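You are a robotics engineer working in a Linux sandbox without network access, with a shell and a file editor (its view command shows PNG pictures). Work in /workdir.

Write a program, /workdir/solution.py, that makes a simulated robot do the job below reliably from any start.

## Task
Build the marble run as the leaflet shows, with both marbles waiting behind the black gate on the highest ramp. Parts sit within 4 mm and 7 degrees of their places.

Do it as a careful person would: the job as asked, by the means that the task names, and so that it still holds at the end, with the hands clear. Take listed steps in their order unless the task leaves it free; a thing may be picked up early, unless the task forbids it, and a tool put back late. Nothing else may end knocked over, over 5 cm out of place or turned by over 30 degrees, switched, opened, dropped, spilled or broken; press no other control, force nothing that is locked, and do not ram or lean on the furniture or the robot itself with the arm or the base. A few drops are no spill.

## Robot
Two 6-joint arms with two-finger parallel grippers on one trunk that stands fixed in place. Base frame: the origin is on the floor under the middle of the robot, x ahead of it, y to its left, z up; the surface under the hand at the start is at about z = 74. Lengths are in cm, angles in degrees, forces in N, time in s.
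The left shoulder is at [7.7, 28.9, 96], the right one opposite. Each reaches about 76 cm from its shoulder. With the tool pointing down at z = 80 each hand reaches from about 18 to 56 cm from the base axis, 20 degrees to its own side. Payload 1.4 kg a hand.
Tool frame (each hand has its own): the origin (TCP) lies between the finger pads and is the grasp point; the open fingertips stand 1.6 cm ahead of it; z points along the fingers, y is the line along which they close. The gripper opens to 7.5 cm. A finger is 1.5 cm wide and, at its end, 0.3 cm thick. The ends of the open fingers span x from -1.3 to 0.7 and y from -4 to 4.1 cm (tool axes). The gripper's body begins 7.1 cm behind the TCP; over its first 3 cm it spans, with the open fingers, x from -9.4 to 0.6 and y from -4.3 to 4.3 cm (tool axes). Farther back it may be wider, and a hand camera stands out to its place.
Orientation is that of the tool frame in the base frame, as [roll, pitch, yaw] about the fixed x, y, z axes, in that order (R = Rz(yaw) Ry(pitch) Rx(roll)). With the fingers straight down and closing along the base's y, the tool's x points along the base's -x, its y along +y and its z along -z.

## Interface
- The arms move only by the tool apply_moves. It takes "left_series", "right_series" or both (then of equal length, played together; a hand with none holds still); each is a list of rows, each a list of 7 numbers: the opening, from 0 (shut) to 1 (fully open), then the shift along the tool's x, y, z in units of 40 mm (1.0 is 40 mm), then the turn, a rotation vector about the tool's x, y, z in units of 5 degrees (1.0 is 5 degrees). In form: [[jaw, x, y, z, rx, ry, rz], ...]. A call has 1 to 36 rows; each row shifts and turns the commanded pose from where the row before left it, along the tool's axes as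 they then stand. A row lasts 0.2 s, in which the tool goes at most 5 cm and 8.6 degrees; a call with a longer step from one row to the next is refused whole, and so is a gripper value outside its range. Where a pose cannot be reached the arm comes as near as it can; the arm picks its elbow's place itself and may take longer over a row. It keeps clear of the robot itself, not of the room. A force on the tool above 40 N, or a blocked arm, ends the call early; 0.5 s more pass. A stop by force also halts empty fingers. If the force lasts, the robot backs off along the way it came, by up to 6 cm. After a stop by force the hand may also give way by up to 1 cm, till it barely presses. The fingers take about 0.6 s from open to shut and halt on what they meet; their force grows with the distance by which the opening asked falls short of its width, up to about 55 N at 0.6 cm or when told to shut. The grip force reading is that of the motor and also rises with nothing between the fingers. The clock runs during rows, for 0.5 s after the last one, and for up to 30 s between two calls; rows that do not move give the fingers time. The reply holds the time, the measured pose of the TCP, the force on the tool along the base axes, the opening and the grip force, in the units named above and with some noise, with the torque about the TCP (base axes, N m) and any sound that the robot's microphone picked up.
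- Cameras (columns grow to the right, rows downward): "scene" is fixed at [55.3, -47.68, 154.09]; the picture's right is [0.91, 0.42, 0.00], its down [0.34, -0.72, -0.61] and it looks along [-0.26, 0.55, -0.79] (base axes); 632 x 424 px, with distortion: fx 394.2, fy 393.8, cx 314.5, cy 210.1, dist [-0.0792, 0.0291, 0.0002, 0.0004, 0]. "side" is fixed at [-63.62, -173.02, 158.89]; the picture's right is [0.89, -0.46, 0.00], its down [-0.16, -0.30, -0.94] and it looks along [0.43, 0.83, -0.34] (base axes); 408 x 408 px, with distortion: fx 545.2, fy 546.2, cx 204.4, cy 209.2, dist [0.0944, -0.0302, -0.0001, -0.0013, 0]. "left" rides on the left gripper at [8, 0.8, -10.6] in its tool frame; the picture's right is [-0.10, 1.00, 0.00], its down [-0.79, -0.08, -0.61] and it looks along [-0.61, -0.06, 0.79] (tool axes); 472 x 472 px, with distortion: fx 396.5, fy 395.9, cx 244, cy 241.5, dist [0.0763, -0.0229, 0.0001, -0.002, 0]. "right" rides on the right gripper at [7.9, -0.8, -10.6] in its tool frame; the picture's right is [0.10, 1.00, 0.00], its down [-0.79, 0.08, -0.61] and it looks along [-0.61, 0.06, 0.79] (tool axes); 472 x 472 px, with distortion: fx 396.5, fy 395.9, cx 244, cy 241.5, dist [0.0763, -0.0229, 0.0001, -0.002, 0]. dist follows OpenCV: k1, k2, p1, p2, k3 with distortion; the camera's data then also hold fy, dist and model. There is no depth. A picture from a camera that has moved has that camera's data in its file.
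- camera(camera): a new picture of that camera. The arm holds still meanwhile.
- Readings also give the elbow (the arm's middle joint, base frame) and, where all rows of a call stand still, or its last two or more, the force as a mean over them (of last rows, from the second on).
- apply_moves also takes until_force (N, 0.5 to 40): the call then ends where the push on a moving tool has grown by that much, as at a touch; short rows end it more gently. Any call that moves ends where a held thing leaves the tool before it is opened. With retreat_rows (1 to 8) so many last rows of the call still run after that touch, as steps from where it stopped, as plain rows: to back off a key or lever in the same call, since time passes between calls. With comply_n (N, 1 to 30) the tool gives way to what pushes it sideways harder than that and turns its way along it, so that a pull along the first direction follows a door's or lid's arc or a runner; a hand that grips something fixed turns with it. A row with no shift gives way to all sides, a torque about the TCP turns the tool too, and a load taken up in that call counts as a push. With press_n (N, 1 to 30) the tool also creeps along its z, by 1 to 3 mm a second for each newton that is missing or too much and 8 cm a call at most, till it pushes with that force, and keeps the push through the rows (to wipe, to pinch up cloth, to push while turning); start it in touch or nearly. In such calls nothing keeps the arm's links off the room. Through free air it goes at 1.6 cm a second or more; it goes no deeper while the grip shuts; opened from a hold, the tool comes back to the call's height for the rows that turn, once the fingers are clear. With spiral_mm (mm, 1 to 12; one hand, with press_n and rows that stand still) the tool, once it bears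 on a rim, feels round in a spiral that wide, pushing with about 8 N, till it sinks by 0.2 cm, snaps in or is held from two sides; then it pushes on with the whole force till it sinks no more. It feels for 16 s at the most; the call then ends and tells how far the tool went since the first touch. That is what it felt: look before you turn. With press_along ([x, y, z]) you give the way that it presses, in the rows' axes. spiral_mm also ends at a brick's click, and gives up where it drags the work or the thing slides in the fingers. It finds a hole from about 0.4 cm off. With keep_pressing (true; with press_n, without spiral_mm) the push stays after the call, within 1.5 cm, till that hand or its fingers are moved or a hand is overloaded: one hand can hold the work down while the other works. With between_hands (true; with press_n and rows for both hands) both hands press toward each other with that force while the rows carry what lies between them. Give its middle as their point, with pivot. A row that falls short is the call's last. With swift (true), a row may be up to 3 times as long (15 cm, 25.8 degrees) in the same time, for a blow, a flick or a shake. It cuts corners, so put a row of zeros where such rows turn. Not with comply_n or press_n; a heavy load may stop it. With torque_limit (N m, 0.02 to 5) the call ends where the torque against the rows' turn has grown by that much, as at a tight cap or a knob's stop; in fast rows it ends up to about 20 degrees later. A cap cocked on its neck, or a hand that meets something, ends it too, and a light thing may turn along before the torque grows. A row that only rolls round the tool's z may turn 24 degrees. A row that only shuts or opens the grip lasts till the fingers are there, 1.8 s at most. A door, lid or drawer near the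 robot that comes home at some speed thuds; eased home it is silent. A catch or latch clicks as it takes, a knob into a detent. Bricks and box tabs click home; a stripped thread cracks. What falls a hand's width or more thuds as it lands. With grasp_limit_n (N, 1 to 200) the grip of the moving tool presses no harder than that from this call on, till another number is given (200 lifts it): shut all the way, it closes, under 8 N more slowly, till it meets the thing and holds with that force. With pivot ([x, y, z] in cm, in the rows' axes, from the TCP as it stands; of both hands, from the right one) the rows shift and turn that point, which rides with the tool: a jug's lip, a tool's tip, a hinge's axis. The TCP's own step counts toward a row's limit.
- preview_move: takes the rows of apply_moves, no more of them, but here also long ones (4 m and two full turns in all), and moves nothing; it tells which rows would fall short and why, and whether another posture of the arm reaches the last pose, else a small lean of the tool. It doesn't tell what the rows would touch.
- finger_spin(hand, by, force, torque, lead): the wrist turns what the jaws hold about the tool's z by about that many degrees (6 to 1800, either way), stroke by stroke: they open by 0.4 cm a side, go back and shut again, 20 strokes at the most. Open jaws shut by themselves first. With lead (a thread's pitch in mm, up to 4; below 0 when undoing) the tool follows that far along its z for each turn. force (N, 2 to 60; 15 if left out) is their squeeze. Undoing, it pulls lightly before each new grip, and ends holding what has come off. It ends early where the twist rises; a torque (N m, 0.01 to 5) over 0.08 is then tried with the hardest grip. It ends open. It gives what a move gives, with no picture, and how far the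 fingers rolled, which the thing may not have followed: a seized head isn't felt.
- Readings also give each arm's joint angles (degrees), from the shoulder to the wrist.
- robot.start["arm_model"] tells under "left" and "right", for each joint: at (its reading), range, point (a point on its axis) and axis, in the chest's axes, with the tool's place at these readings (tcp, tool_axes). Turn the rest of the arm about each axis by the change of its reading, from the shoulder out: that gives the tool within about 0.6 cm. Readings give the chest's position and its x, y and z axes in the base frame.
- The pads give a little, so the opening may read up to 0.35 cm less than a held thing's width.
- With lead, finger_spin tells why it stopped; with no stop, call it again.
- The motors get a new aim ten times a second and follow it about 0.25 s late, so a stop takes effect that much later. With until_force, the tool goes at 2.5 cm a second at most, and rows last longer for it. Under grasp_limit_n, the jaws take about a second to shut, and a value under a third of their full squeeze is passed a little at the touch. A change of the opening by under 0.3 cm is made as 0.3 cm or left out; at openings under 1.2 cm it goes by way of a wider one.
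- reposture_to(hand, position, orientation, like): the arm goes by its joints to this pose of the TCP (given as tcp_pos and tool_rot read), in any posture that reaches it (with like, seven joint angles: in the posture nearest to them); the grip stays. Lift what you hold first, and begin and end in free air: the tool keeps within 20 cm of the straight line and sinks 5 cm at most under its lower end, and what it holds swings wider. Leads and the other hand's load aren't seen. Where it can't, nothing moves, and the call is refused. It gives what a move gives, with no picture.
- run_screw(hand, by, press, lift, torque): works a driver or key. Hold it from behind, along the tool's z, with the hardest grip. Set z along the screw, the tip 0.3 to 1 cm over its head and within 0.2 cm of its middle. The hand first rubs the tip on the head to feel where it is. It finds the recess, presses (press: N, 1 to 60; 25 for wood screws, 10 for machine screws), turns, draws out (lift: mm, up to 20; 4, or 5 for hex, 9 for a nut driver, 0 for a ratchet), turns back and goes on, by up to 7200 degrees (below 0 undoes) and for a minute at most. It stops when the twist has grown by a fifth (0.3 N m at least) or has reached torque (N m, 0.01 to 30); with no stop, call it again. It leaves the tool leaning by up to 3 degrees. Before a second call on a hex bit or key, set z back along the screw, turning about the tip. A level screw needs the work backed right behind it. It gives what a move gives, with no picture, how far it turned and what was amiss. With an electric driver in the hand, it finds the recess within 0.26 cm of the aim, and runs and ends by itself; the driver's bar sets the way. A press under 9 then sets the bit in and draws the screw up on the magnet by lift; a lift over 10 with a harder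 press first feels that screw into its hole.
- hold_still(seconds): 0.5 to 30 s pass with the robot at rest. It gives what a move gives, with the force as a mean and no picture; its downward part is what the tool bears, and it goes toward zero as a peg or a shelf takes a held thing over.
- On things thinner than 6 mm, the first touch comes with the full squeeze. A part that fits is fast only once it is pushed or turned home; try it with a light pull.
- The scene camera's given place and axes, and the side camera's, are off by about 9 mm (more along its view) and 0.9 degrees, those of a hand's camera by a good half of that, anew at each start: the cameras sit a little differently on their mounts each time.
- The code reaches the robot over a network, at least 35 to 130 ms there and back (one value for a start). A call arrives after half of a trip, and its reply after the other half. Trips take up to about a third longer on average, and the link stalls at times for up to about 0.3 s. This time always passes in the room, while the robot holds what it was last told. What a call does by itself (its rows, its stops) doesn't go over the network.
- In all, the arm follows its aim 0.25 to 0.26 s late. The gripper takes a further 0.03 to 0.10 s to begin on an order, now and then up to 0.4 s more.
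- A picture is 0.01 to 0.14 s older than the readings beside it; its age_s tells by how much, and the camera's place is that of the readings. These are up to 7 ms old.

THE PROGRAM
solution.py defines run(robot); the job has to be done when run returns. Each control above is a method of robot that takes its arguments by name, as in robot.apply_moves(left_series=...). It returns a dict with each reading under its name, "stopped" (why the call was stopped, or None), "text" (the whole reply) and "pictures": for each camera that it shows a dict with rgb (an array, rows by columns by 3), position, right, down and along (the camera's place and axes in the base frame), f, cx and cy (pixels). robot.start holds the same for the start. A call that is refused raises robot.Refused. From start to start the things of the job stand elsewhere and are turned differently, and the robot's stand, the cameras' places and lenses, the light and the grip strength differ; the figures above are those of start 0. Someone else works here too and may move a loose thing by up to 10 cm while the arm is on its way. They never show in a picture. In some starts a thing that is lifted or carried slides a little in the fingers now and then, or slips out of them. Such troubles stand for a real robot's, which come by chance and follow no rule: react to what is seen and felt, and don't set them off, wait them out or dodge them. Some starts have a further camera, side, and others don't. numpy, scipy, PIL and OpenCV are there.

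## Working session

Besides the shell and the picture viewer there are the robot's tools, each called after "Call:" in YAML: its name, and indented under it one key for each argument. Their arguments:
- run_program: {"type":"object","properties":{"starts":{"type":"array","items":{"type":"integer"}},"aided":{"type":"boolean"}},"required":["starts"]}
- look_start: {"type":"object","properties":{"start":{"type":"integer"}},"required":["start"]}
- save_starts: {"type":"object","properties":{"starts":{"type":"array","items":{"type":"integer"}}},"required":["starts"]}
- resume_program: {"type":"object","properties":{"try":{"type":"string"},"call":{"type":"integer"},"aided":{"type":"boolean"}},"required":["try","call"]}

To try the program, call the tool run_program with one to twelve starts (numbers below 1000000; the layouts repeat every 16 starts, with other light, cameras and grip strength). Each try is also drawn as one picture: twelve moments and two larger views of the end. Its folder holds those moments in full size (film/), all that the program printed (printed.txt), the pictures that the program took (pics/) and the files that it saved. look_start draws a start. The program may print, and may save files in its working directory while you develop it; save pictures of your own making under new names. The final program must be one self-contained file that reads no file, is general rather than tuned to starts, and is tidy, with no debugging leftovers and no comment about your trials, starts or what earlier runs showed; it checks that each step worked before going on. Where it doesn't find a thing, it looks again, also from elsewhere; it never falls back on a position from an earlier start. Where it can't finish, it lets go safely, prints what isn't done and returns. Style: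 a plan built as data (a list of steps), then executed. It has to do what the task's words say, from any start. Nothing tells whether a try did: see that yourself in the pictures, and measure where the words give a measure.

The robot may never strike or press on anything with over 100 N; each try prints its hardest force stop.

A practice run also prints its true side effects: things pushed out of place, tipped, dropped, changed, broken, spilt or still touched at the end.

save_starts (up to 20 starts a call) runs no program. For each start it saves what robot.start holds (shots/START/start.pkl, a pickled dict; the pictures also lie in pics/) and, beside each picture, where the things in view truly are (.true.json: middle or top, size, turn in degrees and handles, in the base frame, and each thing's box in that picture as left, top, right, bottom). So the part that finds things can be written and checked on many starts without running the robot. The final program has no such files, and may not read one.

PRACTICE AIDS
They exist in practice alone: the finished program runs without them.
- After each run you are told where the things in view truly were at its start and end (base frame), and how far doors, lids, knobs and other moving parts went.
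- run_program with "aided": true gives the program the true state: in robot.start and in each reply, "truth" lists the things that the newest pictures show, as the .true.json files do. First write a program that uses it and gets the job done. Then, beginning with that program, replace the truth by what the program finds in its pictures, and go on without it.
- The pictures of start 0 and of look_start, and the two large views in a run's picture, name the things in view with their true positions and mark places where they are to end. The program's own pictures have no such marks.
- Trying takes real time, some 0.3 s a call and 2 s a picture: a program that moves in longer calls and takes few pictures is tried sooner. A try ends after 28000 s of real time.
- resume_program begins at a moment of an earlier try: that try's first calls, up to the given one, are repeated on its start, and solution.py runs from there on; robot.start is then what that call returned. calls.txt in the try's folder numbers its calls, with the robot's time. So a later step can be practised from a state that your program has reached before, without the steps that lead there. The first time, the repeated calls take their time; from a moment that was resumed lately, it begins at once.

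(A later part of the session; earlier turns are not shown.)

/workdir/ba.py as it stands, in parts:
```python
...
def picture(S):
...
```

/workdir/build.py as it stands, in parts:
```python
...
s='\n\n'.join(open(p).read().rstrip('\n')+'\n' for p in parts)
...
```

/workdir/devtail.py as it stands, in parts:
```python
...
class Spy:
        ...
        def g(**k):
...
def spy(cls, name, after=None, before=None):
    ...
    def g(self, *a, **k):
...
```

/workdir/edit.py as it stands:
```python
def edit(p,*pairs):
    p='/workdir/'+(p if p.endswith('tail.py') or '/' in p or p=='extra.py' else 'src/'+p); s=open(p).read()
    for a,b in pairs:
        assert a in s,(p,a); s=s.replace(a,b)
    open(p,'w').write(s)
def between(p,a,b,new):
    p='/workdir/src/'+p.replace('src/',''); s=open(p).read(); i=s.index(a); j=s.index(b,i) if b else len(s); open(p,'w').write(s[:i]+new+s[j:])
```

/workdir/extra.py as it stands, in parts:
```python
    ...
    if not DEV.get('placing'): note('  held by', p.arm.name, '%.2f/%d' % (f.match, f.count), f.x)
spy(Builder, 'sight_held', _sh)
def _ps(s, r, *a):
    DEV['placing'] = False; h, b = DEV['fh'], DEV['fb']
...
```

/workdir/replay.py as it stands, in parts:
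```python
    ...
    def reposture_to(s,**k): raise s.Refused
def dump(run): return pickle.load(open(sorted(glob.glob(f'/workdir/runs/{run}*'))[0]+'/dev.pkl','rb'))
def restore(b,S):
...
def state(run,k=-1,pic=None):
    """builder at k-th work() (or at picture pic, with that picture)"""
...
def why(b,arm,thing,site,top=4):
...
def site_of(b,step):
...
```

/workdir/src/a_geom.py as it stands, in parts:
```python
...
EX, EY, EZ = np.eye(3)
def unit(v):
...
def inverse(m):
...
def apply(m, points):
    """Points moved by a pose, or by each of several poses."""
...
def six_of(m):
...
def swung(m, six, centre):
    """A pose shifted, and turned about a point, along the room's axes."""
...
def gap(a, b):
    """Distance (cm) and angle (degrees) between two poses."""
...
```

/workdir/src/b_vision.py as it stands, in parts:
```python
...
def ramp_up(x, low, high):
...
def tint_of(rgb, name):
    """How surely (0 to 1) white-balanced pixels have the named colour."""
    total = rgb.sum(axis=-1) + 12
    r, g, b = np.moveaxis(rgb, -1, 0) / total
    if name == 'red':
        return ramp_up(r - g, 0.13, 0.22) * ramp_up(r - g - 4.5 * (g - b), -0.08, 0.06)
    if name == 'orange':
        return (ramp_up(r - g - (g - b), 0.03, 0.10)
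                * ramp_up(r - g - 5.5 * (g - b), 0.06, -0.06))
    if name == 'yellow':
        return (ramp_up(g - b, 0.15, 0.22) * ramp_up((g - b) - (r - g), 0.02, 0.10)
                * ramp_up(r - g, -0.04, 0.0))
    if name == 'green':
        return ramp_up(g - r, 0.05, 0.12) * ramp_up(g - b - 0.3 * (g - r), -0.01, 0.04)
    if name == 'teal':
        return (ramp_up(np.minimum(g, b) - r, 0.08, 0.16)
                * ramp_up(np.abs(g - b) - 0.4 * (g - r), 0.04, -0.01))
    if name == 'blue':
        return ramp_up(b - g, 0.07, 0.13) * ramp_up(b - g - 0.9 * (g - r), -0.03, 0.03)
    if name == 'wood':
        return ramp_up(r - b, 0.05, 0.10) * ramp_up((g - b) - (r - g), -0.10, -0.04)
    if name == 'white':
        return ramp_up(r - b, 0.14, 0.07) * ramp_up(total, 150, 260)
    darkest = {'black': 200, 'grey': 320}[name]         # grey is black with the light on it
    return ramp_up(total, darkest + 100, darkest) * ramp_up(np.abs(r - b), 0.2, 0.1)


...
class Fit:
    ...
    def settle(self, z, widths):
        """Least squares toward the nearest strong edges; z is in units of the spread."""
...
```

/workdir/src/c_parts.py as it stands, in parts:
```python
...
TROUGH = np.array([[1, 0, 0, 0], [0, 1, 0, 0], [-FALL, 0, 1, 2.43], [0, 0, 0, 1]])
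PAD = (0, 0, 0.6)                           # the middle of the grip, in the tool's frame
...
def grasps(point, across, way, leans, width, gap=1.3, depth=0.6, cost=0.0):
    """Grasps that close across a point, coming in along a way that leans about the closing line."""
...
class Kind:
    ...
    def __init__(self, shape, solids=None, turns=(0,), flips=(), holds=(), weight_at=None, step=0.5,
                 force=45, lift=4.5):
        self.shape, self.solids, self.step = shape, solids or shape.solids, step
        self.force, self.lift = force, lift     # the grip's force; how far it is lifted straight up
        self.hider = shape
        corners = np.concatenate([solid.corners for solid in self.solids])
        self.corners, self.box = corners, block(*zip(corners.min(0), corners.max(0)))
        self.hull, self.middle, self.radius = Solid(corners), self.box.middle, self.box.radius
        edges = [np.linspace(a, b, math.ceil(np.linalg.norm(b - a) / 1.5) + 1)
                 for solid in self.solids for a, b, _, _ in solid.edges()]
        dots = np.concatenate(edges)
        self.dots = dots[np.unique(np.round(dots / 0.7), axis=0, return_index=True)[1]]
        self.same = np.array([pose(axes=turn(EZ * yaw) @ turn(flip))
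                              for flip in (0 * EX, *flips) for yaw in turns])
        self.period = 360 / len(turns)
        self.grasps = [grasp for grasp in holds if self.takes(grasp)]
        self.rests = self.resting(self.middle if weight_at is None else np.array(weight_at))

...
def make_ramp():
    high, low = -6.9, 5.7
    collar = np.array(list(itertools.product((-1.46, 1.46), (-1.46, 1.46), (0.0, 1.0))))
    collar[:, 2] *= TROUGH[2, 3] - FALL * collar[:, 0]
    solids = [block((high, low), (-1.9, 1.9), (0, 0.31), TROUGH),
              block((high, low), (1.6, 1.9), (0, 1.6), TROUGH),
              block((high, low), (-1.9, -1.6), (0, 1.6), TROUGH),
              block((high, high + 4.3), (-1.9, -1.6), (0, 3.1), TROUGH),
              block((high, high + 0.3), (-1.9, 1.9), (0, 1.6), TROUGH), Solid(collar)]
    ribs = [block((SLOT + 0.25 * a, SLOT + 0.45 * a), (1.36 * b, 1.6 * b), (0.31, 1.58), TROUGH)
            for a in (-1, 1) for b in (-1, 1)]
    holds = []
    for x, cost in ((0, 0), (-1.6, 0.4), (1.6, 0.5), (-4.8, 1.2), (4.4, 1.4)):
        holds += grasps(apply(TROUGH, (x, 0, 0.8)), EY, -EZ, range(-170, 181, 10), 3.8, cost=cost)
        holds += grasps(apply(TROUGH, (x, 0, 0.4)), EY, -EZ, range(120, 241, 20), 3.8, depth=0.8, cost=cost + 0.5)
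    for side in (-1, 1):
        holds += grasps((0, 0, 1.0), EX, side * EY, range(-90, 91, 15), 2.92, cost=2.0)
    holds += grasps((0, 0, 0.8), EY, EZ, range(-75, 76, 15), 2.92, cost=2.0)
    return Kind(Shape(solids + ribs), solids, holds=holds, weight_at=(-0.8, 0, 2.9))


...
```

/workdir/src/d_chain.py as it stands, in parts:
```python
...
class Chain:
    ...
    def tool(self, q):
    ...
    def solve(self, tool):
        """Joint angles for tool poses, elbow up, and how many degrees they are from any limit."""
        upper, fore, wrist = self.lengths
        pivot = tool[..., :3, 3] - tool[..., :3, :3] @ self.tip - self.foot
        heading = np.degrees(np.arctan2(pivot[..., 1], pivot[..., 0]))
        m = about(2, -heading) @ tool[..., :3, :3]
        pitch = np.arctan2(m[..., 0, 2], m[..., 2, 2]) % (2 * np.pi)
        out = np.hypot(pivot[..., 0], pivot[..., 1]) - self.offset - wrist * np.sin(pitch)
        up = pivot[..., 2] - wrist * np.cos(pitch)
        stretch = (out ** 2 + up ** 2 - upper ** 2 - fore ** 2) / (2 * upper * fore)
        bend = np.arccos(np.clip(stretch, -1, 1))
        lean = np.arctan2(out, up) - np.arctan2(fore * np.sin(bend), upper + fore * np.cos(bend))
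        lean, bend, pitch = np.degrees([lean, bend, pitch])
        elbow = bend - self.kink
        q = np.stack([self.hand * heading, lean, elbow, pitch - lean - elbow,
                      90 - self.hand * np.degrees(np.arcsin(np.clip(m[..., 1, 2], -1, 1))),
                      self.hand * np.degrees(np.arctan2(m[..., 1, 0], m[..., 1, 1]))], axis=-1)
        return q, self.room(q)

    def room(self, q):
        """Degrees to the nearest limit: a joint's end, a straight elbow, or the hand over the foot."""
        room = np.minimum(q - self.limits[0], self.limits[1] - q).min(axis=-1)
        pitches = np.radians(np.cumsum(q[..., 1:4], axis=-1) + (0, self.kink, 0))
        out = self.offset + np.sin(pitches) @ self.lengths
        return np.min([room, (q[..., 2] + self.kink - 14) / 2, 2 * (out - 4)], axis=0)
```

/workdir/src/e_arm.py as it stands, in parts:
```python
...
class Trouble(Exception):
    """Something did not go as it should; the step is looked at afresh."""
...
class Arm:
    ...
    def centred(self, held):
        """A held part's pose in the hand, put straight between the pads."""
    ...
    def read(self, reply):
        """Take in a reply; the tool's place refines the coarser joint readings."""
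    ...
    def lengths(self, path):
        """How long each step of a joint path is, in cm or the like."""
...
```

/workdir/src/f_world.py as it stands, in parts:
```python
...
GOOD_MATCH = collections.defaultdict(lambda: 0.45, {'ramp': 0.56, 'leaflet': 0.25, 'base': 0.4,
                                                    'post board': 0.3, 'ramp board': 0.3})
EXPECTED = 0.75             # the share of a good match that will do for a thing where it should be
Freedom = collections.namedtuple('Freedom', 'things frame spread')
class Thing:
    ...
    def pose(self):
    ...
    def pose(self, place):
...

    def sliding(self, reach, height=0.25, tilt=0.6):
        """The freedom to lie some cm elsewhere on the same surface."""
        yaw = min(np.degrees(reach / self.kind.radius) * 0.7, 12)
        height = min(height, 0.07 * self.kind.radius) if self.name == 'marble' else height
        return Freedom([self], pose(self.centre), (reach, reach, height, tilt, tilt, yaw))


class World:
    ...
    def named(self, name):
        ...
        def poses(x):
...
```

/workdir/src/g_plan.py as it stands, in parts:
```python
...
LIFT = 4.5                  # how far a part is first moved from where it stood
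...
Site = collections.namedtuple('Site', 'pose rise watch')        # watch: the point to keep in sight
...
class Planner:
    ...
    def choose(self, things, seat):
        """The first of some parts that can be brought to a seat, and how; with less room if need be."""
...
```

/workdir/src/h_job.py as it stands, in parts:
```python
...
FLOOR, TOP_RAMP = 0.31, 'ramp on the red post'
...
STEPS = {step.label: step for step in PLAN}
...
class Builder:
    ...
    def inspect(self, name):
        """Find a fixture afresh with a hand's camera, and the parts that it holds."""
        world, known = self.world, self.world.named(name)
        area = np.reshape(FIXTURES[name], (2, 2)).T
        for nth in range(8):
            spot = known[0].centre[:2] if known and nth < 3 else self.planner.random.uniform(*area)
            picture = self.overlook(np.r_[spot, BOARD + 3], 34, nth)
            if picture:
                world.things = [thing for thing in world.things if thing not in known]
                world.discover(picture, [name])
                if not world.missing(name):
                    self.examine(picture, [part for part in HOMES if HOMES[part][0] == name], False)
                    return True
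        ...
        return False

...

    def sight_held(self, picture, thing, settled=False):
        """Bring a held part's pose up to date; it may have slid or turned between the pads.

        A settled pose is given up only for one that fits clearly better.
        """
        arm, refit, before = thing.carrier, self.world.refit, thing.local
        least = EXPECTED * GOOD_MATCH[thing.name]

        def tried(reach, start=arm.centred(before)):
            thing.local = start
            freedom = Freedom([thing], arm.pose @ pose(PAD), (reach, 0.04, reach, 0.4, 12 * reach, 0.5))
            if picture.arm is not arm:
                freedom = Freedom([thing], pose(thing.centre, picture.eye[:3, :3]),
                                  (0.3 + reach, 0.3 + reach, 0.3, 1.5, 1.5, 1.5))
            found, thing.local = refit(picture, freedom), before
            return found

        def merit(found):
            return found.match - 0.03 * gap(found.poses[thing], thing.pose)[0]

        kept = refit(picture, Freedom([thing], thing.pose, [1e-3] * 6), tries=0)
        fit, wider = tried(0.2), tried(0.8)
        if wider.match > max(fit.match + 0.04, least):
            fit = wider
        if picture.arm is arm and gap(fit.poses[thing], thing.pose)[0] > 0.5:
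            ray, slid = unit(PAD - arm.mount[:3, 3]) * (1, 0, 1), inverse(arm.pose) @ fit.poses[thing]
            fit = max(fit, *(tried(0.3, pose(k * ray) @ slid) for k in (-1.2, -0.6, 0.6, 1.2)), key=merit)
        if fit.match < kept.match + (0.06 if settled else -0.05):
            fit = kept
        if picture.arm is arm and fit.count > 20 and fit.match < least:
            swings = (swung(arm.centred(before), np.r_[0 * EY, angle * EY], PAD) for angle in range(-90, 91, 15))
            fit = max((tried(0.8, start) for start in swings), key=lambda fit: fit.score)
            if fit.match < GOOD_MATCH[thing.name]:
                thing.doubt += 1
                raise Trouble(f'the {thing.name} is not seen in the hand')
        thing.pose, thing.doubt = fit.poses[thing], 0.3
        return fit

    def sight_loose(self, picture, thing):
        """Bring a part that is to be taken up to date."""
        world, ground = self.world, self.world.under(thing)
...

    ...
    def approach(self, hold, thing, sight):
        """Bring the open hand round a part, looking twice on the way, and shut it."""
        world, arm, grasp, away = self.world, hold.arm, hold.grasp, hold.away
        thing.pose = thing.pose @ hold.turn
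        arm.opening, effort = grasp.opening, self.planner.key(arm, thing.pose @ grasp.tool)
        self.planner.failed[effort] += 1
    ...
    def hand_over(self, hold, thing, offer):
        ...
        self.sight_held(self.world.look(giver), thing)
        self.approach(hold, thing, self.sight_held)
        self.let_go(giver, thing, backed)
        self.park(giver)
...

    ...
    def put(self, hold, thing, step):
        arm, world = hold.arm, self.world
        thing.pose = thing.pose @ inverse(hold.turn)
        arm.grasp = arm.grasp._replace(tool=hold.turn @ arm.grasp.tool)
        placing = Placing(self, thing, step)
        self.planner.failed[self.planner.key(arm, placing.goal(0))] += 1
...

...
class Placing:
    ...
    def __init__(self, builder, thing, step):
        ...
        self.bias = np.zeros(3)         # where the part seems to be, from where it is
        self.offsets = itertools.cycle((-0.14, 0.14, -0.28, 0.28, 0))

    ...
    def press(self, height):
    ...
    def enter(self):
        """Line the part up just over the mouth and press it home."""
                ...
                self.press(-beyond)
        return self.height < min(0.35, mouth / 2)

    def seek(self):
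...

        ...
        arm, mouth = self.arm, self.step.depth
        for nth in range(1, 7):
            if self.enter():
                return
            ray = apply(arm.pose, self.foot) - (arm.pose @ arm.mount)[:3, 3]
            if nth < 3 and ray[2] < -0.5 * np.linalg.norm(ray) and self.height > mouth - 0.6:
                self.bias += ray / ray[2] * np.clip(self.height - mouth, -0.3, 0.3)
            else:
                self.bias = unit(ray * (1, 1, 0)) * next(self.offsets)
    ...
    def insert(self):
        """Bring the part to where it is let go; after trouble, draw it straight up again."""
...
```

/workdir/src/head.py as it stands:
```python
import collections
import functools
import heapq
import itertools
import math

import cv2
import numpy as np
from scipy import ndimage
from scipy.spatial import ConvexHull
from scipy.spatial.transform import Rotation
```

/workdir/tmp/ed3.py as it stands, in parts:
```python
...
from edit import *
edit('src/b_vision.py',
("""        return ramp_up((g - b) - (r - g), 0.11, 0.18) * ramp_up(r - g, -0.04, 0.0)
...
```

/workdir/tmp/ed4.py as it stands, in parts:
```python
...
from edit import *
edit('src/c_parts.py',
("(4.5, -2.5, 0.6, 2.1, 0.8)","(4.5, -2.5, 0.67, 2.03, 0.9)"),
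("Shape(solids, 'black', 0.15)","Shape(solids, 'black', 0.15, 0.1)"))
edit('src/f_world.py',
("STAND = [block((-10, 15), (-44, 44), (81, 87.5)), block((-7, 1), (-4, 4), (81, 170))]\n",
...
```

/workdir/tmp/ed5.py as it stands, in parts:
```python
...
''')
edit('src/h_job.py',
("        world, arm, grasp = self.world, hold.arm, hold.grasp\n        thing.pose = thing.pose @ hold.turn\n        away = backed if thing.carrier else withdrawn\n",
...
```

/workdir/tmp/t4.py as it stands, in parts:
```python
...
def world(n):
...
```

```bash
cd /workdir && cat > tmp/e1.py <<'E'
import sys; sys.path.insert(0,'/workdir')
from edit import *
edit('src/b_vision.py',
("ramp_up(np.abs(r - b), 0.2, 0.1)","ramp_up(np.abs(r - b) - 14 / total, 0.17, 0.08)"))
edit('src/f_world.py',
("""    def sliding(self""",'''    def relabel(self, same):
        """Describe the part by another of the poses in which it looks the same."""
        self.local = self.local @ same
        if isinstance(self.carrier, Arm):
            self.carrier.grasp = self.carrier.grasp._replace(tool=inverse(same) @ self.carrier.grasp.tool)

    def sliding(self'''))
edit('src/h_job.py',
("        thing.pose = thing.pose @ hold.turn\n","        thing.relabel(hold.turn)\n"),
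("""        thing.pose = thing.pose @ inverse(hold.turn)
        arm.grasp = arm.grasp._replace(tool=hold.turn @ arm.grasp.tool)
""","        thing.relabel(inverse(hold.turn))\n"),
("        self.approach(hold, thing, self.sight_held)\n","        self.approach(hold, thing, self.sight_offered)\n"),
("itertools.cycle((-0.14, 0.14, -0.28, 0.28, 0))","itertools.cycle((-0.1, 0.1, -0.2, 0.2, 0, -0.3, 0.3))"),
("""        return self.height < min(0.35, mouth / 2)
""",""),
("""        for nth in range(1, 7):
            if self.enter():
                return
            ray = apply(arm.pose, self.foot) - (arm.pose @ arm.mount)[:3, 3]
            if nth < 3 and ray[2] < -0.5 * np.linalg.norm(ray) and self.height > mouth - 0.6:
                self.bias += ray / ray[2] * np.clip(self.height - mouth, -0.3, 0.3)
""","""        for nth in range(8):
            self.enter()
            if self.height < min(0.35, mouth * (0.3 + 0.08 * nth)):
                return
            ray, high = unit(apply(arm.pose, self.foot) - (arm.pose @ arm.mount)[:3, 3]), self.height - mouth
            if nth < 2 and ray[2] < -0.65 and 0.1 < abs(high) and high > -0.5 * mouth:
                self.bias += ray / ray[2] * np.clip(high, -0.3, 0.3)
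"""))
between('src/h_job.py',"    def sight_held(","    def sight_loose(",'''    def sight_held(self, picture, thing, settled=False):
        """Bring a held part's pose up to date; it may have slid or turned between the pads.

        A settled pose is given up only for one that fits clearly better.
        """
        arm, refit, before = thing.carrier, self.world.refit, thing.local
        least = EXPECTED * GOOD_MATCH[thing.name]

        def tried(reach, start=arm.centred(before)):
            thing.local = start
            found = refit(picture, Freedom([thing], arm.pose @ pose(PAD), (reach, 0.04, reach, 0.4, 12 * reach, 0.5)))
            thing.local = before
            return found

        def merit(found):
            return found.match - 0.03 * gap(found.poses[thing], thing.pose)[0]

        kept = refit(picture, Freedom([thing], thing.pose, [1e-3] * 6), tries=0)
        fit, wider = tried(0.2), tried(0.8)
        if wider.match > max(fit.match + 0.04, least):
            fit = wider
        if gap(fit.poses[thing], thing.pose)[0] > 0.5:
            ray, slid = unit(PAD - arm.mount[:3, 3]) * (1, 0, 1), inverse(arm.pose) @ fit.poses[thing]
            fit = max(fit, *(tried(0.3, pose(k * ray) @ slid) for k in (-1.2, -0.6, 0.6, 1.2)), key=merit)
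        if fit.match < kept.match + (0.06 if settled else -0.05):
            fit = kept
        if fit.count > 20 and fit.match < least:
            swings = (swung(arm.centred(before), np.r_[0 * EY, angle * EY], PAD) for angle in range(-90, 91, 15))
            fit = max((tried(0.8, start) for start in swings), key=lambda fit: fit.score)
            if fit.match < GOOD_MATCH[thing.name]:
                fit = kept
                if not settled:
                    thing.doubt += 1
                    raise Trouble(f'the {thing.name} is not seen in the hand')
        thing.pose, thing.doubt = fit.poses[thing], 0.3
        return fit

    def sight_offered(self, picture, thing):
        """Bring a part that the other hand holds out up to date, as this hand sees it."""
        frame = pose(thing.centre, picture.eye[:3, :3])
        fits = [self.world.refit(picture, Freedom([thing], frame, (reach, reach, 0.3, 1.5, 1.5, 1.5)), tries=1200)
                for reach in (0.5, 1.2)]
        fit = fits[int(fits[1].match > fits[0].match + 0.04)]
        if fit.match < EXPECTED * GOOD_MATCH[thing.name] or fit.count < 12:
            raise Trouble(f'the {thing.name} is not seen in the other hand')
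        thing.pose = fit.poses[thing]
        return fit

''')
edit('src/d_chain.py',
("        return q, self.room(q)\n","        return q, np.where(stretch < 1, self.room(q), -9)\n"),
("""        return np.min([room, (q[..., 2] + self.kink - 14) / 2, 2 * (out - 4)], axis=0)""",
"""        bend = np.radians(np.maximum(q[..., 2] + self.kink, 0))
        spare = (math.cos(math.radians(4)) - np.cos(bend / 2)) * sum(self.lengths[:2])
        return np.min([room, 3 * spare, 2 * (out - 4)], axis=0)"""))
edit('src/c_parts.py',
("""    holds += grasps((0, 0, 0.8), EY, EZ,""","""    holds += grasps(apply(TROUGH, (high + 0.15, 0.2, 1.2)), EX, -EZ, range(-45, 46, 15), 0.3, gap=2.0, cost=2.5)
    holds += grasps((0, 0, 0.8), EY, EZ,"""))
edit('./extra.py',("spy(Builder, 'sight_held', _sh)\n","spy(Builder, 'sight_held', _sh); spy(Builder, 'sight_offered', _sh)\n"))
E
python3 tmp/e1.py && python3 build.py && python3 - <<'E'
from replay import *
D=dump('029_start3')
b=state(D,[i for i,s in enumerate(D['states']) if 'red post' in s['checked']][0]); w=b.world; w.settle(); t=[t for t in w.named('ramp') if not t.carrier][0]
print([ (g.tool[:3,2].round(1).tolist(),g.tool[:3,0].round(1).tolist()) for g in t.kind.grasps if g.width<1])
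t0=time.time(); th,a=b.planner.choose([t],site_of(b,STEPS[TOP_RAMP])); print(time.time()-t0, a and [(v,h.arm.name,round(h.cost,1),h.grasp.tool[:3,3],h.grasp.tool[:3,2]) for v,h,_ in a])
D=dump('029_start10')
for n in (176,177,178):
    b,p=state(D,pic=n); g=b.world.named('gate')[0]
    if g.carrier: f=b.sight_held(p,g); print(n,f.match,f.count,six_of(g.local@g.carrier.grasp.tool))
    else: print(b.world.refit(p,g.sliding(0.4)).match)
E
```

```text
2611 lines
[]
0.45398402214050293 None
0.46157325348278117
0.6000391620400796
178 0.8893336616853172 75 [ 0.09  0.01  0.01 -0.04  0.28  0.03]
```

```bash
cd /workdir && cat > tmp/e1.py <<'E'
import sys; sys.path.insert(0,'/workdir')
from edit import *
edit('src/c_parts.py',
("""    holds += grasps(apply(TROUGH, (high + 0.15, 0.2, 1.2)), EX, -EZ, range(-45, 46, 15), 0.3, gap=2.0, cost=2.5)
""","""    for y in (-0.5, 0.5):
        holds += grasps(apply(TROUGH, (high + 0.15, y, 1.35)), EX, -EZ, range(-45, 46, 15), 0.3,
                        gap=2.0, depth=0.95, cost=2.5)
"""))
E
python3 tmp/e1.py && python3 build.py && python3 - <<'E'
from replay import *
D=dump('029_start3')
b=state(D,[i for i,s in enumerate(D['states']) if 'red post' in s['checked']][0]); w=b.world; w.settle(); t=[t for t in w.named('ramp') if not t.carrier][0]
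print([ (g.tool[:3,3].round(1).tolist(),g.tool[:3,2].round(1).tolist(),g.tool[:3,0].round(1).tolist()) for g in t.kind.grasps if g.width<1])
t0=time.time(); th,a=b.planner.choose([t],site_of(b,STEPS[TOP_RAMP])); print(time.time()-t0, a and [(v,h.arm.name,round(h.cost,1),h.grasp.tool[:3,3],h.grasp.tool[:3,2]) for v,h,_ in a])
t.kind.grasps=[g for g in t.kind.grasps if g.width<1]; why(b,w.arms[1],t,Site(t.pose,LIFT,t.centre),5)
E
```

```text
2613 lines
[([-6.8, 0.3, 5.3], [0.0, -0.7, -0.7], [0.0, 0.7, -0.7]), ([-6.8, 0.1, 5.5], [0.0, -0.5, -0.9], [0.0, 0.9, -0.5]), ([-6.8, -0.6, 5.7], [0.0, 0.3, -1.0], [0.0, 1.0, 0.3]), ([-6.8, -0.8, 5.6], [0.0, 0.5, -0.9], [0.0, 0.9, 0.5]), ([-6.8, 0.1, 5.5], [0.0, -0.7, -0.7], [0.0, -0.7, 0.7]), ([-6.8, -0.4, 5.7], [0.0, -0.3, -1.0], [0.0, -1.0, 0.3]), ([-6.8, -0.6, 5.7], [0.0, 0.0, -1.0], [0.0, -1.0, 0.0]), ([-6.8, 1.1, 5.5], [0.0, -0.5, -0.9], [0.0, 0.9, -0.5]), ([-6.8, 0.9, 5.6], [0.0, -0.3, -1.0], [0.0, 1.0, -0.3]), ([-6.8, -0.1, 5.5], [0.0, 0.7, -0.7], [0.0, 0.7, 0.7]), ([-6.8, 0.8, 5.6], [0.0, -0.5, -0.9], [0.0, -0.9, 0.5]), ([-6.8, 0.6, 5.7], [0.0, -0.3, -1.0], [0.0, -1.0, 0.3]), ([-6.8, 0.4, 5.7], [0.0, 0.0, -1.0], [0.0, -1.0, 0.0]), ([-6.8, 0.1, 5.6], [0.0, 0.3, -1.0], [0.0, -1.0, -0.3]), ([-6.8, -0.1, 5.5], [0.0, 0.5, -0.9], [0.0, -0.9, -0.5]), ([-6.8, -0.3, 5.3], [0.0, 0.7, -0.7], [0.0, -0.7, -0.7])]
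0.30227208137512207 [('take', 'left', np.float64(0.8), array([-6.75, -0.1 ,  5.48]), array([ 0.  ,  0.5 , -0.87])), ('put', 'left', np.float64(0.8), array([-6.75, -0.1 ,  5.48]), array([ 0.  ,  0.5 , -0.87]))]
     left withdrawn 14 0.3 [ 0.51  0.02 -0.86] [27.1 27.6 27.3 25.7 24. ] [3.9 4.9 6.  4.2 6. ] [(3.9, 'ramp board hand'), (5.2, 'base hand')]
     left raised 14 0.3 [ 0.51  0.02 -0.86] [27.1 25.2 21.8 25.7 24. ] [3.9 5.  6.  4.2 6. ] [(3.9, 'ramp board hand'), (5.2, 'base hand')]
     left withdrawn 15 0.3 [ 0.72  0.03 -0.7 ] [45.6 47.8 49.5 44.6 43.2] [3.1 4.7 6.  4.2 6. ] [(3.1, 'ramp board hand'), (5.1, 'base hand')]
     left raised 15 0.3 [ 0.72  0.03 -0.7 ] [45.6 44.2 41.2 44.6 43.2] [3.1 4.9 6.  4.2 6. ] [(3.1, 'ramp board hand'), (5.1, 'base hand')]
     left withdrawn 13 0.3 [ 0.27  0.01 -0.96] [7.4 6.7 5.  6.  4.4] [4.  5.  6.  4.3 6. ] [(4.0, 'ramp board hand'), (5.3, 'base hand')]
```

```bash
cd /workdir && sed -i 's/gap=2.0, depth=0.95, cost=2.5)/gap=2.0, depth=0.95, cost=TRICKY)/; s/        self.grasps = \[grasp for grasp in holds if self.takes(grasp)\]/        self.grasps = sorted(filter(self.takes, holds), key=lambda grasp: grasp.cost)/' src/c_parts.py && python3 build.py resume 029_start3 383
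```

```text
resume 029_start3 call 383
2629 lines
```

Call:
resume_program:
  try: "029_start3"
  call: 383
  aided: true

```text
start 3: the program ran to its end; ended at 1206 s after 161 calls; force stops 0; side effects: none; picture: runs/030_start3/film.png
truly, at the start (base frame, cm): marble run base middle [55.9, 5.6, 75.5], turned 66.0 degrees; catch cup middle [46.4, -21.9, 76.3], turned -89.0 degrees; red post middle [59.9, -21.2, 83.2], turned -89.0 degrees; wooden ramp middle [38.3, 30.0, 78.4], turned -88.0 degrees; yellow post middle [60.0, -28.7, 81.4], turned -89.0 degrees; wooden ramp middle [44.7, 30.3, 78.4], turned -88.0 degrees; green post middle [53.9, -21.3, 79.6], turned -89.0 degrees; wooden ramp middle [51.1, 30.5, 78.4], turned -88.0 degrees; blue post middle [54.0, -28.8, 77.8], turned -89.0 degrees; wooden ramp middle [57.5, 30.8, 78.4], turned -88.0 degrees; start gate middle [46.5, -29.9, 76.7], turned -89.0 degrees; glass marble middle [44.4, -14.0, 75.2], turned -144.0 degrees; glass marble middle [39.2, -28.0, 76.3], turned -89.0 degrees; ramp board middle [47.1, 30.4, 75.6], turned -88.0 degrees; post board middle [49.0, -25.4, 75.1], turned -89.0 degrees
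truly, at the end (base frame, cm): marble run base middle [55.9, 5.6, 75.5], turned 66.0 degrees; catch cup middle [52.4, 13.8, 78.0], turned -68.0 degrees; red post middle [50.8, 9.0, 82.9], turned -24.0 degrees; wooden ramp middle [60.7, 1.7, 85.2], turned 66.0 degrees; yellow post middle [52.5, 0.5, 81.1], turned -24.0 degrees; wooden ramp middle [52.0, 0.8, 88.8], turned -24.0 degrees; green post middle [61.0, 2.2, 79.3], turned -24.0 degrees; wooden ramp middle [59.8, 10.4, 81.6], turned 155.0 degrees; blue post middle [59.3, 10.6, 77.5], turned 66.0 degrees; wooden ramp middle [51.1, 9.6, 92.4], turned -114.0 degrees; start gate middle [49.6, 6.4, 93.4], turned 66.0 degrees; glass marble middle [51.4, 9.9, 93.3], turned -147.0 degrees; glass marble middle [50.2, 7.7, 93.0], turned 94.0 degrees
The marble run is built.
[544c 182p 73s] end, robot time 1205.9
```

```bash
cd /workdir && ./lg 030_start3 | grep -v "grip\|CHECK.*right" | head -40 | cut -c1-170; python3 build.py; cat > st <<'E'
#!/usr/bin/env python3
"""st RUN: final accuracy per start from the run's last truth, and trouble counts"""
import sys,glob,re,collections
for d in sorted(glob.glob(f'/workdir/runs/{sys.argv[1]}*'),key=lambda d:int(d.split('start')[-1])):
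    try: L=open(d+'/log.txt').read().split('\n')
    except OSError: print(d,'no log'); continue
    step=None; press=collections.Counter(); passes=0
    for l in L:
        if ' WORK ' in l: step=l.split('WORK ')[1]
        if 'lined up' in l: press[step]+=1
    print(d.split('/')[-1],'tries:',*[f"{k.replace('ramp on the ','r-').replace(' post','')}:{v}" for k,v in press.items() if v>1],'| troubles',sum('TROUBLE' in l for l in L),'stops',sum('STOP' in l for l in L),'forget',sum('forget' in l for l in L),L[-2][:40])
E
chmod +x st; ./st 029
```

```text
[383c 128p 2s] WORK ramp on the red post
[388c 130p 15s] route ramp [57.17 31.25 78.41] None
[388c 130p 15s] route ramp [57.17 31.25 78.41] ['take left .8 [-6.8 -.1 5.5] [. .5 -.9]', 'put left .8 [-6.8 -.1 5.5] [. .5 -.9]']
[390c 131p 15s] loose ramp [57.18 31.45 78.44] .81/449 [. -. -. .2 -.02 -.03]
[393c 132p 15s] loose ramp [57.2 31.44 78.45] .81/420 [. -. -. .39 .01 -.01]
[399c 133p 16s] held by left .80/308 [-.14 -.01 .12 -.02 .37 -.16]
[399c 133p 16s] WORK ramp on the red post
[399c 133p 16s] route ramp [57.43 31.41 82.66] ['put left .8 [-6.8 -.4 5.7] [. .5 -.9]']
[412c 139p 19s] lined up h 2.45 [. .03 .86 .77 -.15] bias [. . .] TRUE [1.56 5.84 18.3] yaw 179 tilt 1 err [. .31 -.11]
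[416c 140p 20s] pressed to 1.10: h 1.28 F [.9 -.1 -.1] slid [-. -. -.] TRUE [1.78 5.83 17.1] yaw 179 tilt 1 err [-.04 .32 -.07]
[419c 141p 20s] pressed to -.40: h .08 F [1.9 -.9 .9] slid [. -. .09] TRUE [1.73 5.7 15.9] yaw -179 tilt 1 err [-.05 .24 -.08]
[422c 142p 20s] WORK gate
[422c 142p 37s] route gate [46.71 -30.15 76.75] ['take right .6 [.4 . 4.1] [-.5 . -.9]', 'pass left 5.4 [-.1 . -.4] [.2 . 1.]', 'pass right 4.9 [1. . 3.4] [-.9 . -.3]', '
[426c 143p 37s] loose gate [46.16 -29.38 76.79] .82/40 [-. -.01 . .45 -.01 .13]
[428c 144p 37s] loose gate [46.13 -29.46 76.75] .57/40 [-.02 -.05 . -.53 -.02 .21]
[432c 145p 38s] held by right .74/46 [.08 -. .05 . -4.33 -.01]
[432c 145p 38s] WORK gate
[432c 145p 39s] route gate [46.15 -29.5 80.98] ['pass left 4.9 [.4 . -.4] [-.2 . 1.]', 'pass right 5.2 [1. . 3.4] [-.9 . -.3]', 'put right 3.2 [1. . 3.4] [-.9 . -.3]']
[435c 146p 39s] held by right .96/46 [.02 -. -.03 .02 3.58 -.03]
[436c 146p 39s] resync left
[438c 147p 40s] held by left .83/105 [-.08 -.25 .05 .25 .33 -.22]
[442c 148p 40s] held by left .88/92 [.05 -. -.05 .23 .09 .2]
[447c 148p 40s] resync right
[449c 149p 40s] held by left .82/86 [.06 -. -.08 -.14 .17 .14]
[449c 149p 40s] WORK gate
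[449c 149p 40s] route gate [23.79 4.24 105.75] ['pass right 5.2 [1. . 3.4] [-.9 . -.3]', 'put right 3.2 [1. . 3.4] [-.9 . -.3]']
[451c 150p 41s] held by left .67/86 [-.05 -.01 .06 -.02 .3 .11]
[453c 151p 41s] held by right .72/82 [-.08 -.33 .34 .11 .1 -.41]
[458c 152p 41s] held by right .84/92 [-.01 -.01 -.01 .01 -.15 -.07]
[467c 153p 41s] held by right .81/90 [.07 . -.04 .01 -1.31 -.05]
[467c 153p 41s] WORK gate
[467c 153p 42s] route gate [35.6 4.99 110.96] ['put right 2.9 [1. . 3.5] [-.9 -. -.4]']
[479c 159p 44s] lined up h 1.91 [-.01 .01 -.21 -.13 -.12] bias [. . .] TRUE [-1.92 6.04 18.7] yaw 1 tilt 1 err [.06 -.04 -.1]
[483c 160p 45s] pressed to .27: h .30 F [-.4 -1.5 -.9] slid [-. -. -.] TRUE [-1.79 5.99 17.1] yaw 1 tilt 1 err [.05 -.01 -.13]
[486c 161p 45s] pressed to -.40: h .05 F [-.9 -.6 -.2] slid [-. . -.] TRUE [-1.79 5.99 16.8] yaw 2 tilt 1 err [.1 .06 -.13]
[489c 162p 45s] WORK first marble
[489c 162p 46s] route marble [38.72 -27.65 76.24] None
[489c 162p 47s] route marble [44.16 -13.57 75.15] None
[489c 162p 51s] route marble [38.72 -27.65 76.24] ['take right 1.6 [-.2 . .9] [. . -1.]', 'put right 4.7 [-.2 . .9] [. . -1.]']
[491c 163p 51s] loose marble [38.96 -27.81 76.] .86/51 [.16 .02 -.14 . . .02]
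2613 lines
029_start3 tries: | troubles 13 stops 0 forget 9 [404c 136p 135s] end, robot time 907.9
029_start8 tries: red:2 | troubles 0 stops 0 forget 0 [447c 160p 116s] end, robot time 941.0
029_start9 tries: gate:37 | troubles 9 stops 0 forget 1 [1007c 394p 208s] end, robot time 1770.8
029_start10 tries: r-yellow:6 | troubles 1 stops 0 forget 0 [563c 208p 136s] end, robot time 1109.9
```

Call:
run_program:
  starts: [11,13,14,15,1,6]
  aided: true

```text
start 11: the program ran to its end; ended at 1725 s after 544 calls; force stops 0; side effects: none; picture: runs/031_start11/film.png
truly, at the start (base frame, cm): marble run base middle [42.7, -5.1, 75.5], turned -109.0 degrees; catch cup middle [35.7, -30.5, 76.3], turned -92.0 degrees; red post middle [49.2, -30.6, 83.2], turned -92.0 degrees; wooden ramp middle [27.4, 20.4, 78.4], turned -99.0 degrees; yellow post middle [48.8, -38.1, 81.4], turned -92.0 degrees; wooden ramp middle [33.8, 19.5, 78.4], turned -99.0 degrees; green post middle [43.2, -30.3, 79.6], turned -92.0 degrees; wooden ramp middle [40.1, 18.5, 78.4], turned -99.0 degrees; blue post middle [42.2, -34.4, 77.8], turned 161.0 degrees; wooden ramp middle [46.4, 17.5, 78.4], turned -99.0 degrees; start gate middle [35.3, -38.5, 76.7], turned -92.0 degrees; glass marble middle [25.9, -19.7, 75.2], turned -76.0 degrees; glass marble middle [28.1, -36.2, 76.3], turned -92.0 degrees; ramp board middle [36.1, 19.1, 75.6], turned -99.0 degrees; post board middle [38.0, -34.1, 75.1], turned -92.0 degrees; marble run leaflet middle [70.4, -11.5, 87.3], turned -86.0 degrees
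truly, at the end (base frame, cm): marble run base middle [42.7, -5.1, 75.5], turned -109.0 degrees; catch cup middle [47.0, -12.9, 78.0], turned -66.0 degrees; red post middle [48.1, -23.8, 83.4], turned -81.0 degrees; wooden ramp middle [39.3, -10.3, 81.6], turned -18.0 degrees; yellow post middle [45.6, 0.3, 81.1], turned -108.0 degrees; wooden ramp middle [37.5, -1.6, 85.2], turned -108.0 degrees; green post middle [37.3, -2.2, 79.3], turned -18.0 degrees; wooden ramp middle [46.1, 0.1, 88.8], turned 162.0 degrees; blue post middle [39.8, -10.5, 77.5], turned -19.0 degrees; wooden ramp middle [46.4, 17.5, 78.4], turned -99.0 degrees; start gate middle [36.5, -35.7, 76.8], turned -81.0 degrees; glass marble middle [25.9, -19.7, 75.2], turned -76.0 degrees; glass marble middle [29.0, -35.1, 76.3], turned -82.0 degrees
yellow post: the right arm was stopped: stopped in row 7 (right hand): the held thing left the tool; the commanded pose is now the measured one
red post: the red post is not where it was
red post: the red post is not where it was
red post: the red post is not where it was
red post: the red post is not where it was
red post: the red post is not where it was
red post: the red post is not where it was
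red post: the red post is not where it was
red post: the red post is not where it was
red post: the red post is not where it was
Giving up: the red post is not where it was
Not done: red post, ramp on the red post, gate, first marble, second marble
[544c 204p 654s] end, robot time 1725.1

start 13: the program ran to its end; ended at 2366 s after 1482 calls; force stops 0; side effects: none; picture: runs/031_start13/film.png
truly, at the start (base frame, cm): marble run base middle [39.9, -3.1, 75.5], turned -92.0 degrees; catch cup middle [36.0, -32.4, 76.3], turned -90.0 degrees; red post middle [49.5, -31.9, 83.2], turned -90.0 degrees; wooden ramp middle [28.9, 21.3, 78.4], turned -93.0 degrees; yellow post middle [49.6, -39.4, 81.4], turned -90.0 degrees; wooden ramp middle [35.3, 21.1, 78.4], turned -93.0 degrees; green post middle [43.5, -31.9, 79.6], turned -90.0 degrees; wooden ramp middle [41.7, 20.8, 78.4], turned -93.0 degrees; blue post middle [43.6, -39.4, 77.8], turned -90.0 degrees; wooden ramp middle [49.6, 24.1, 78.1], turned 73.0 degrees; start gate middle [36.1, -40.4, 76.7], turned -90.0 degrees; glass marble middle [28.3, -19.3, 75.2], turned -36.0 degrees; glass marble middle [28.8, -38.5, 76.3], turned -90.0 degrees; ramp board middle [37.7, 21.0, 75.6], turned -93.0 degrees; post board middle [38.6, -35.9, 75.1], turned -90.0 degrees; marble run leaflet middle [73.2, -8.7, 87.3], turned -78.0 degrees
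truly, at the end (base frame, cm): marble run base middle [39.9, -3.1, 75.5], turned -92.0 degrees; catch cup middle [46.3, -9.4, 78.0], turned 100.0 degrees; red post middle [45.9, -4.3, 82.9], turned -92.0 degrees; wooden ramp middle [33.9, -1.3, 85.2], turned -91.0 degrees; yellow post middle [41.1, 2.9, 81.1], turned -1.0 degrees; wooden ramp middle [41.7, 2.9, 88.9], turned 179.0 degrees; green post middle [33.9, -1.9, 79.3], turned -91.0 degrees; wooden ramp middle [45.9, -4.9, 92.4], turned 88.0 degrees; blue post middle [38.7, -9.1, 77.5], turned -92.0 degrees; wooden ramp middle [38.1, -9.1, 81.6], turned -2.0 degrees; start gate middle [51.8, -10.2, 75.5], turned -180.0 degrees; glass marble middle [28.3, -19.3, 75.2], turned -36.0 degrees; glass marble middle [28.7, -38.3, 76.3], turned -89.0 degrees
ramp on the red post: the right arm was stopped: out of reach
gate: the gate was not gripped as meant
gate: the gate was not gripped as meant
gate: the gate does not go in
gate: the gate does not go in
gate: the gate does not go in
gate: the gate does not go in
gate: the gate does not go in
gate: the gate does not go in
gate: the gate does not go in
Giving up: the gate does not go in
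Not done: gate, first marble, second marble
[1482c 606p 352s] end, robot time 2366.1

start 14: the program ran to its end; ended at 342 s after 109 calls; force stops 0; side effects: none; picture: runs/031_start14/film.png
truly, at the start (base frame, cm): marble run base middle [47.4, 8.7, 75.5], turned -37.0 degrees; catch cup middle [41.8, -15.8, 76.3], turned -101.0 degrees; red post middle [55.1, -17.8, 83.2], turned -101.0 degrees; wooden ramp middle [35.9, 35.4, 78.4], turned -85.0 degrees; yellow post middle [53.7, -25.2, 81.4], turned -101.0 degrees; wooden ramp middle [42.3, 36.0, 78.4], turned -85.0 degrees; green post middle [49.3, -16.7, 79.6], turned -101.0 degrees; wooden ramp middle [48.6, 36.6, 78.4], turned -85.0 degrees; blue post middle [47.8, -24.0, 77.8], turned -101.0 degrees; wooden ramp middle [66.3, 40.2, 75.5], turned -87.0 degrees; start gate middle [40.3, -23.6, 76.7], turned -101.0 degrees; glass marble middle [36.7, -10.8, 76.1], turned -38.0 degrees; glass marble middle [34.6, -22.5, 76.1], turned 53.0 degrees; ramp board middle [44.6, 36.2, 75.6], turned -85.0 degrees; post board middle [43.6, -19.7, 75.1], turned -101.0 degrees
truly, at the end (base frame, cm): marble run base middle [47.4, 8.7, 75.5], turned -37.0 degrees; catch cup middle [56.3, 10.3, 78.0], turned -62.0 degrees; red post middle [55.1, -17.8, 83.2], turned -101.0 degrees; wooden ramp middle [35.9, 35.4, 78.4], turned -85.0 degrees; yellow post middle [53.7, -25.2, 81.4], turned -101.0 degrees; wooden ramp middle [42.3, 36.0, 78.4], turned -85.0 degrees; green post middle [49.2, -16.7, 79.6], turned -101.0 degrees; wooden ramp middle [48.6, 36.6, 78.4], turned -85.0 degrees; blue post middle [51.6, 4.3, 77.5], turned -37.0 degrees; wooden ramp middle [66.3, 40.2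, 75.5], turned -87.0 degrees; start gate middle [40.3, -23.6, 76.7], turned -101.0 degrees; glass marble middle [36.7, -10.8, 76.1], turned -38.0 degrees; glass marble middle [34.6, -22.5, 76.1], turned 53.0 degrees
ramp on the blue post: no free way for the left arm
ramp on the blue post: no free way for the left arm
ramp on the blue post: no free way for the left arm
ramp on the blue post: no free way for the left arm
ramp on the blue post: no free way for the left arm
ramp on the blue post: no free way for the left arm
ramp on the blue post: no free way for the left arm
ramp on the blue post: no free way for the left arm
ramp on the blue post: no free way for the left arm
Giving up: no free way for the left arm
Not done: ramp on the blue post, green post, ramp on the green post, yellow post, ramp on the yellow post, red post, ramp on the red post, gate, first marble, second marble
[109c 37p 145s] end, robot time 341.9

start 15: the program ran to its end; ended at 3178 s after 2082 calls; force stops 0; side effects: none; picture: runs/031_start15/film.png
truly, at the start (base frame, cm): marble run base middle [46.5, -4.5, 75.5], turned -81.0 degrees; catch cup middle [42.0, -28.5, 76.3], turned 104.0 degrees; red post middle [56.3, -27.6, 83.2], turned -92.0 degrees; wooden ramp middle [33.8, 20.8, 78.4], turned -77.0 degrees; yellow post middle [56.1, -35.1, 81.4], turned -92.0 degrees; wooden ramp middle [40.1, 22.2, 78.4], turned -77.0 degrees; green post middle [50.3, -27.4, 79.6], turned -92.0 degrees; wooden ramp middle [46.3, 23.6, 78.4], turned -77.0 degrees; blue post middle [50.1, -34.9, 77.8], turned -92.0 degrees; wooden ramp middle [52.6, 25.0, 78.4], turned -77.0 degrees; start gate middle [42.5, -35.6, 76.7], turned -92.0 degrees; glass marble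 middle [45.6, -20.1, 75.2], turned 151.0 degrees; glass marble middle [35.3, -33.4, 76.3], turned -92.0 degrees; ramp board middle [42.4, 22.7, 75.6], turned -77.0 degrees; post board middle [45.2, -31.2, 75.1], turned -92.0 degrees; marble run leaflet middle [72.1, 2.1, 87.3], turned -88.0 degrees
truly, at the end (base frame, cm): marble run base middle [46.6, -4.5, 75.5], turned -81.0 degrees; catch cup middle [54.1, -9.3, 78.0], turned 83.0 degrees; red post middle [52.6, -4.5, 82.9], turned -81.0 degrees; wooden ramp middle [52.8, -5.1, 92.4], turned 99.0 degrees; yellow post middle [46.6, 1.6, 81.1], turned 10.0 degrees; wooden ramp middle [47.2, 1.7, 88.9], turned -170.0 degrees; green post middle [40.5, -4.5, 79.3], turned -81.0 degrees; wooden ramp middle [40.4, -3.9, 85.2], turned -81.0 degrees; blue post middle [46.6, -10.6, 77.5], turned -81.0 degrees; wooden ramp middle [46.0, -10.7, 81.6], turned 9.0 degrees; start gate middle [48.5, 10.3, 75.8], turned -90.0 degrees; glass marble middle [45.6, -20.1, 75.2], turned 151.0 degrees; glass marble middle [35.3, -33.4, 76.3], turned -92.0 degrees
ramp on the red post: the ramp is not seen in the other hand
gate: the gate does not go in
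gate: the gate does not go in
gate: the gate does not go in
gate: the gate does not go in
gate: the gate does not go in
gate: the gate does not go in
gate: the gate does not go in
gate: the gate does not go in
gate: the gate does not go in
Giving up: the gate does not go in
Not done: gate, first marble, second marble
[2082c 872p 484s] end, robot time 3178.4

start 1: the program ran to its end; ended at 480 s after 110 calls; force stops 0; side effects: mr cup is still touched; picture: runs/031_start1/film.png
truly, at the start (base frame, cm): marble run base middle [38.0, 2.0, 75.5], turned 46.0 degrees; catch cup middle [35.7, -20.8, 76.3], turned -91.0 degrees; red post middle [49.2, -20.6, 83.2], turned -91.0 degrees; wooden ramp middle [32.4, 27.8, 78.4], turned -90.0 degrees; yellow post middle [49.0, -28.1, 81.4], turned -91.0 degrees; wooden ramp middle [38.8, 27.8, 78.4], turned -90.0 degrees; green post middle [43.2, -20.5, 79.6], turned -91.0 degrees; wooden ramp middle [45.2, 27.8, 78.4], turned -90.0 degrees; blue post middle [43.0, -28.0, 77.8], turned -91.0 degrees; wooden ramp middle [51.6, 27.8, 78.4], turned -90.0 degrees; start gate middle [35.5, -28.8, 76.7], turned -91.0 degrees; glass marble middle [27.6, -16.6, 76.1], turned 42.0 degrees; glass marble middle [28.2, -26.7, 76.3], turned -91.0 degrees; ramp board middle [41.2, 27.8, 75.6], turned -90.0 degrees; post board middle [38.1, -24.4, 75.1], turned -91.0 degrees; marble run leaflet middle [72.4, 7.3, 87.3], turned -105.0 degrees
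truly, at the end (base frame, cm): marble run base middle [45.8, 0.3, 75.5], turned 49.0 degrees; catch cup middle [19.5, -41.7, 118.8], turned -139.0 degrees; red post middle [49.2, -20.6, 83.2], turned -91.0 degrees; wooden ramp middle [32.4, 27.8, 78.4], turned -90.0 degrees; yellow post middle [49.0, -28.1, 81.4], turned -91.0 degrees; wooden ramp middle [38.8, 27.8, 78.4], turned -90.0 degrees; green post middle [43.2, -20.5, 79.6], turned -91.0 degrees; wooden ramp middle [45.2, 27.8, 78.4], turned -90.0 degrees; blue post middle [43.0, -28.0, 77.8], turned -91.0 degrees; wooden ramp middle [51.6, 27.8, 78.4], turned -90.0 degrees; start gate middle [35.5, -28.8, 76.7], turned -91.0 degrees; glass marble middle [27.6, -16.6, 76.1], turned 42.0 degrees; glass marble middle [28.2, -26.7, 76.3], turned -91.0 degrees
cup: the base is not where it was
cup: the cup is not seen in the other hand
cup: the cup is not seen in the other hand
cup: the cup is not seen in the other hand
cup: the cup is not seen in the other hand
cup: the way to the cup is not as planned
cup: the cup is not seen in the hand
cup: the cup is not seen in the hand
cup: no place to lay the cup down
Giving up: no place to lay the cup down
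no place to lay the cup down
Not done: cup, blue post, ramp on the blue post, green post, ramp on the green post, yellow post, ramp on the yellow post, red post, ramp on the red post, gate, first marble, second marble
[110c 31p 166s] end, robot time 479.7

start 6: the program ran to its end; ended at 1520 s after 866 calls; force stops 0; side effects: none; picture: runs/031_start6/film.png
truly, at the start (base frame, cm): marble run base middle [41.9, -6.1, 75.5], turned -143.0 degrees; catch cup middle [42.0, -31.5, 76.3], turned -90.0 degrees; red post middle [55.5, -31.0, 83.2], turned -90.0 degrees; wooden ramp middle [36.4, 21.5, 78.4], turned -90.0 degrees; yellow post middle [55.5, -38.5, 81.4], turned -90.0 degrees; wooden ramp middle [42.8, 21.5, 78.4], turned -90.0 degrees; green post middle [49.5, -31.0, 79.6], turned -90.0 degrees; wooden ramp middle [49.2, 21.4, 78.4], turned -90.0 degrees; blue post middle [49.5, -38.5, 77.8], turned -90.0 degrees; wooden ramp middle [55.6, 21.4, 78.4], turned -90.0 degrees; start gate middle [42.0, -39.5, 76.7], turned -90.0 degrees; glass marble middle [32.3, -23.6, 75.2], turned 131.0 degrees; glass marble middle [36.1, -35.7, 76.1], turned -37.0 degrees; post board middle [44.5, -35.0, 75.1], turned -90.0 degrees; ramp board middle [45.2, 21.5, 75.6], turned -90.0 degrees
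truly, at the end (base frame, cm): marble run base middle [41.9, -6.1, 75.5], turned -143.0 degrees; catch cup middle [41.1, -15.0, 78.0], turned 37.0 degrees; red post middle [44.7, -11.5, 82.9], turned -53.0 degrees; wooden ramp middle [36.2, -8.5, 81.6], turned -53.0 degrees; yellow post middle [47.3, -3.3, 81.1], turned -53.0 degrees; wooden ramp middle [39.6, -0.4, 85.2], turned -143.0 degrees; green post middle [39.1, -0.8, 79.3], turned -53.0 degrees; wooden ramp middle [47.7, -3.8, 88.8], turned 127.0 degrees; blue post middle [36.5, -9.0, 77.5], turned -53.0 degrees; wooden ramp middle [44.3, -11.9, 92.4], turned 37.0 degrees; start gate middle [47.0, -9.8, 93.4], turned 37.0 degrees; glass marble middle [43.8, -12.1, 93.3], turned -128.0 degrees; glass marble middle [45.9, -10.8, 93.0], turned -167.0 degrees
cup: the cup is not where it was
green post: the green post does not go in
green post: the green post does not go in
green post: the green post does not go in
The marble run is built.
[866c 324p 196s] end, robot time 1520.3
```

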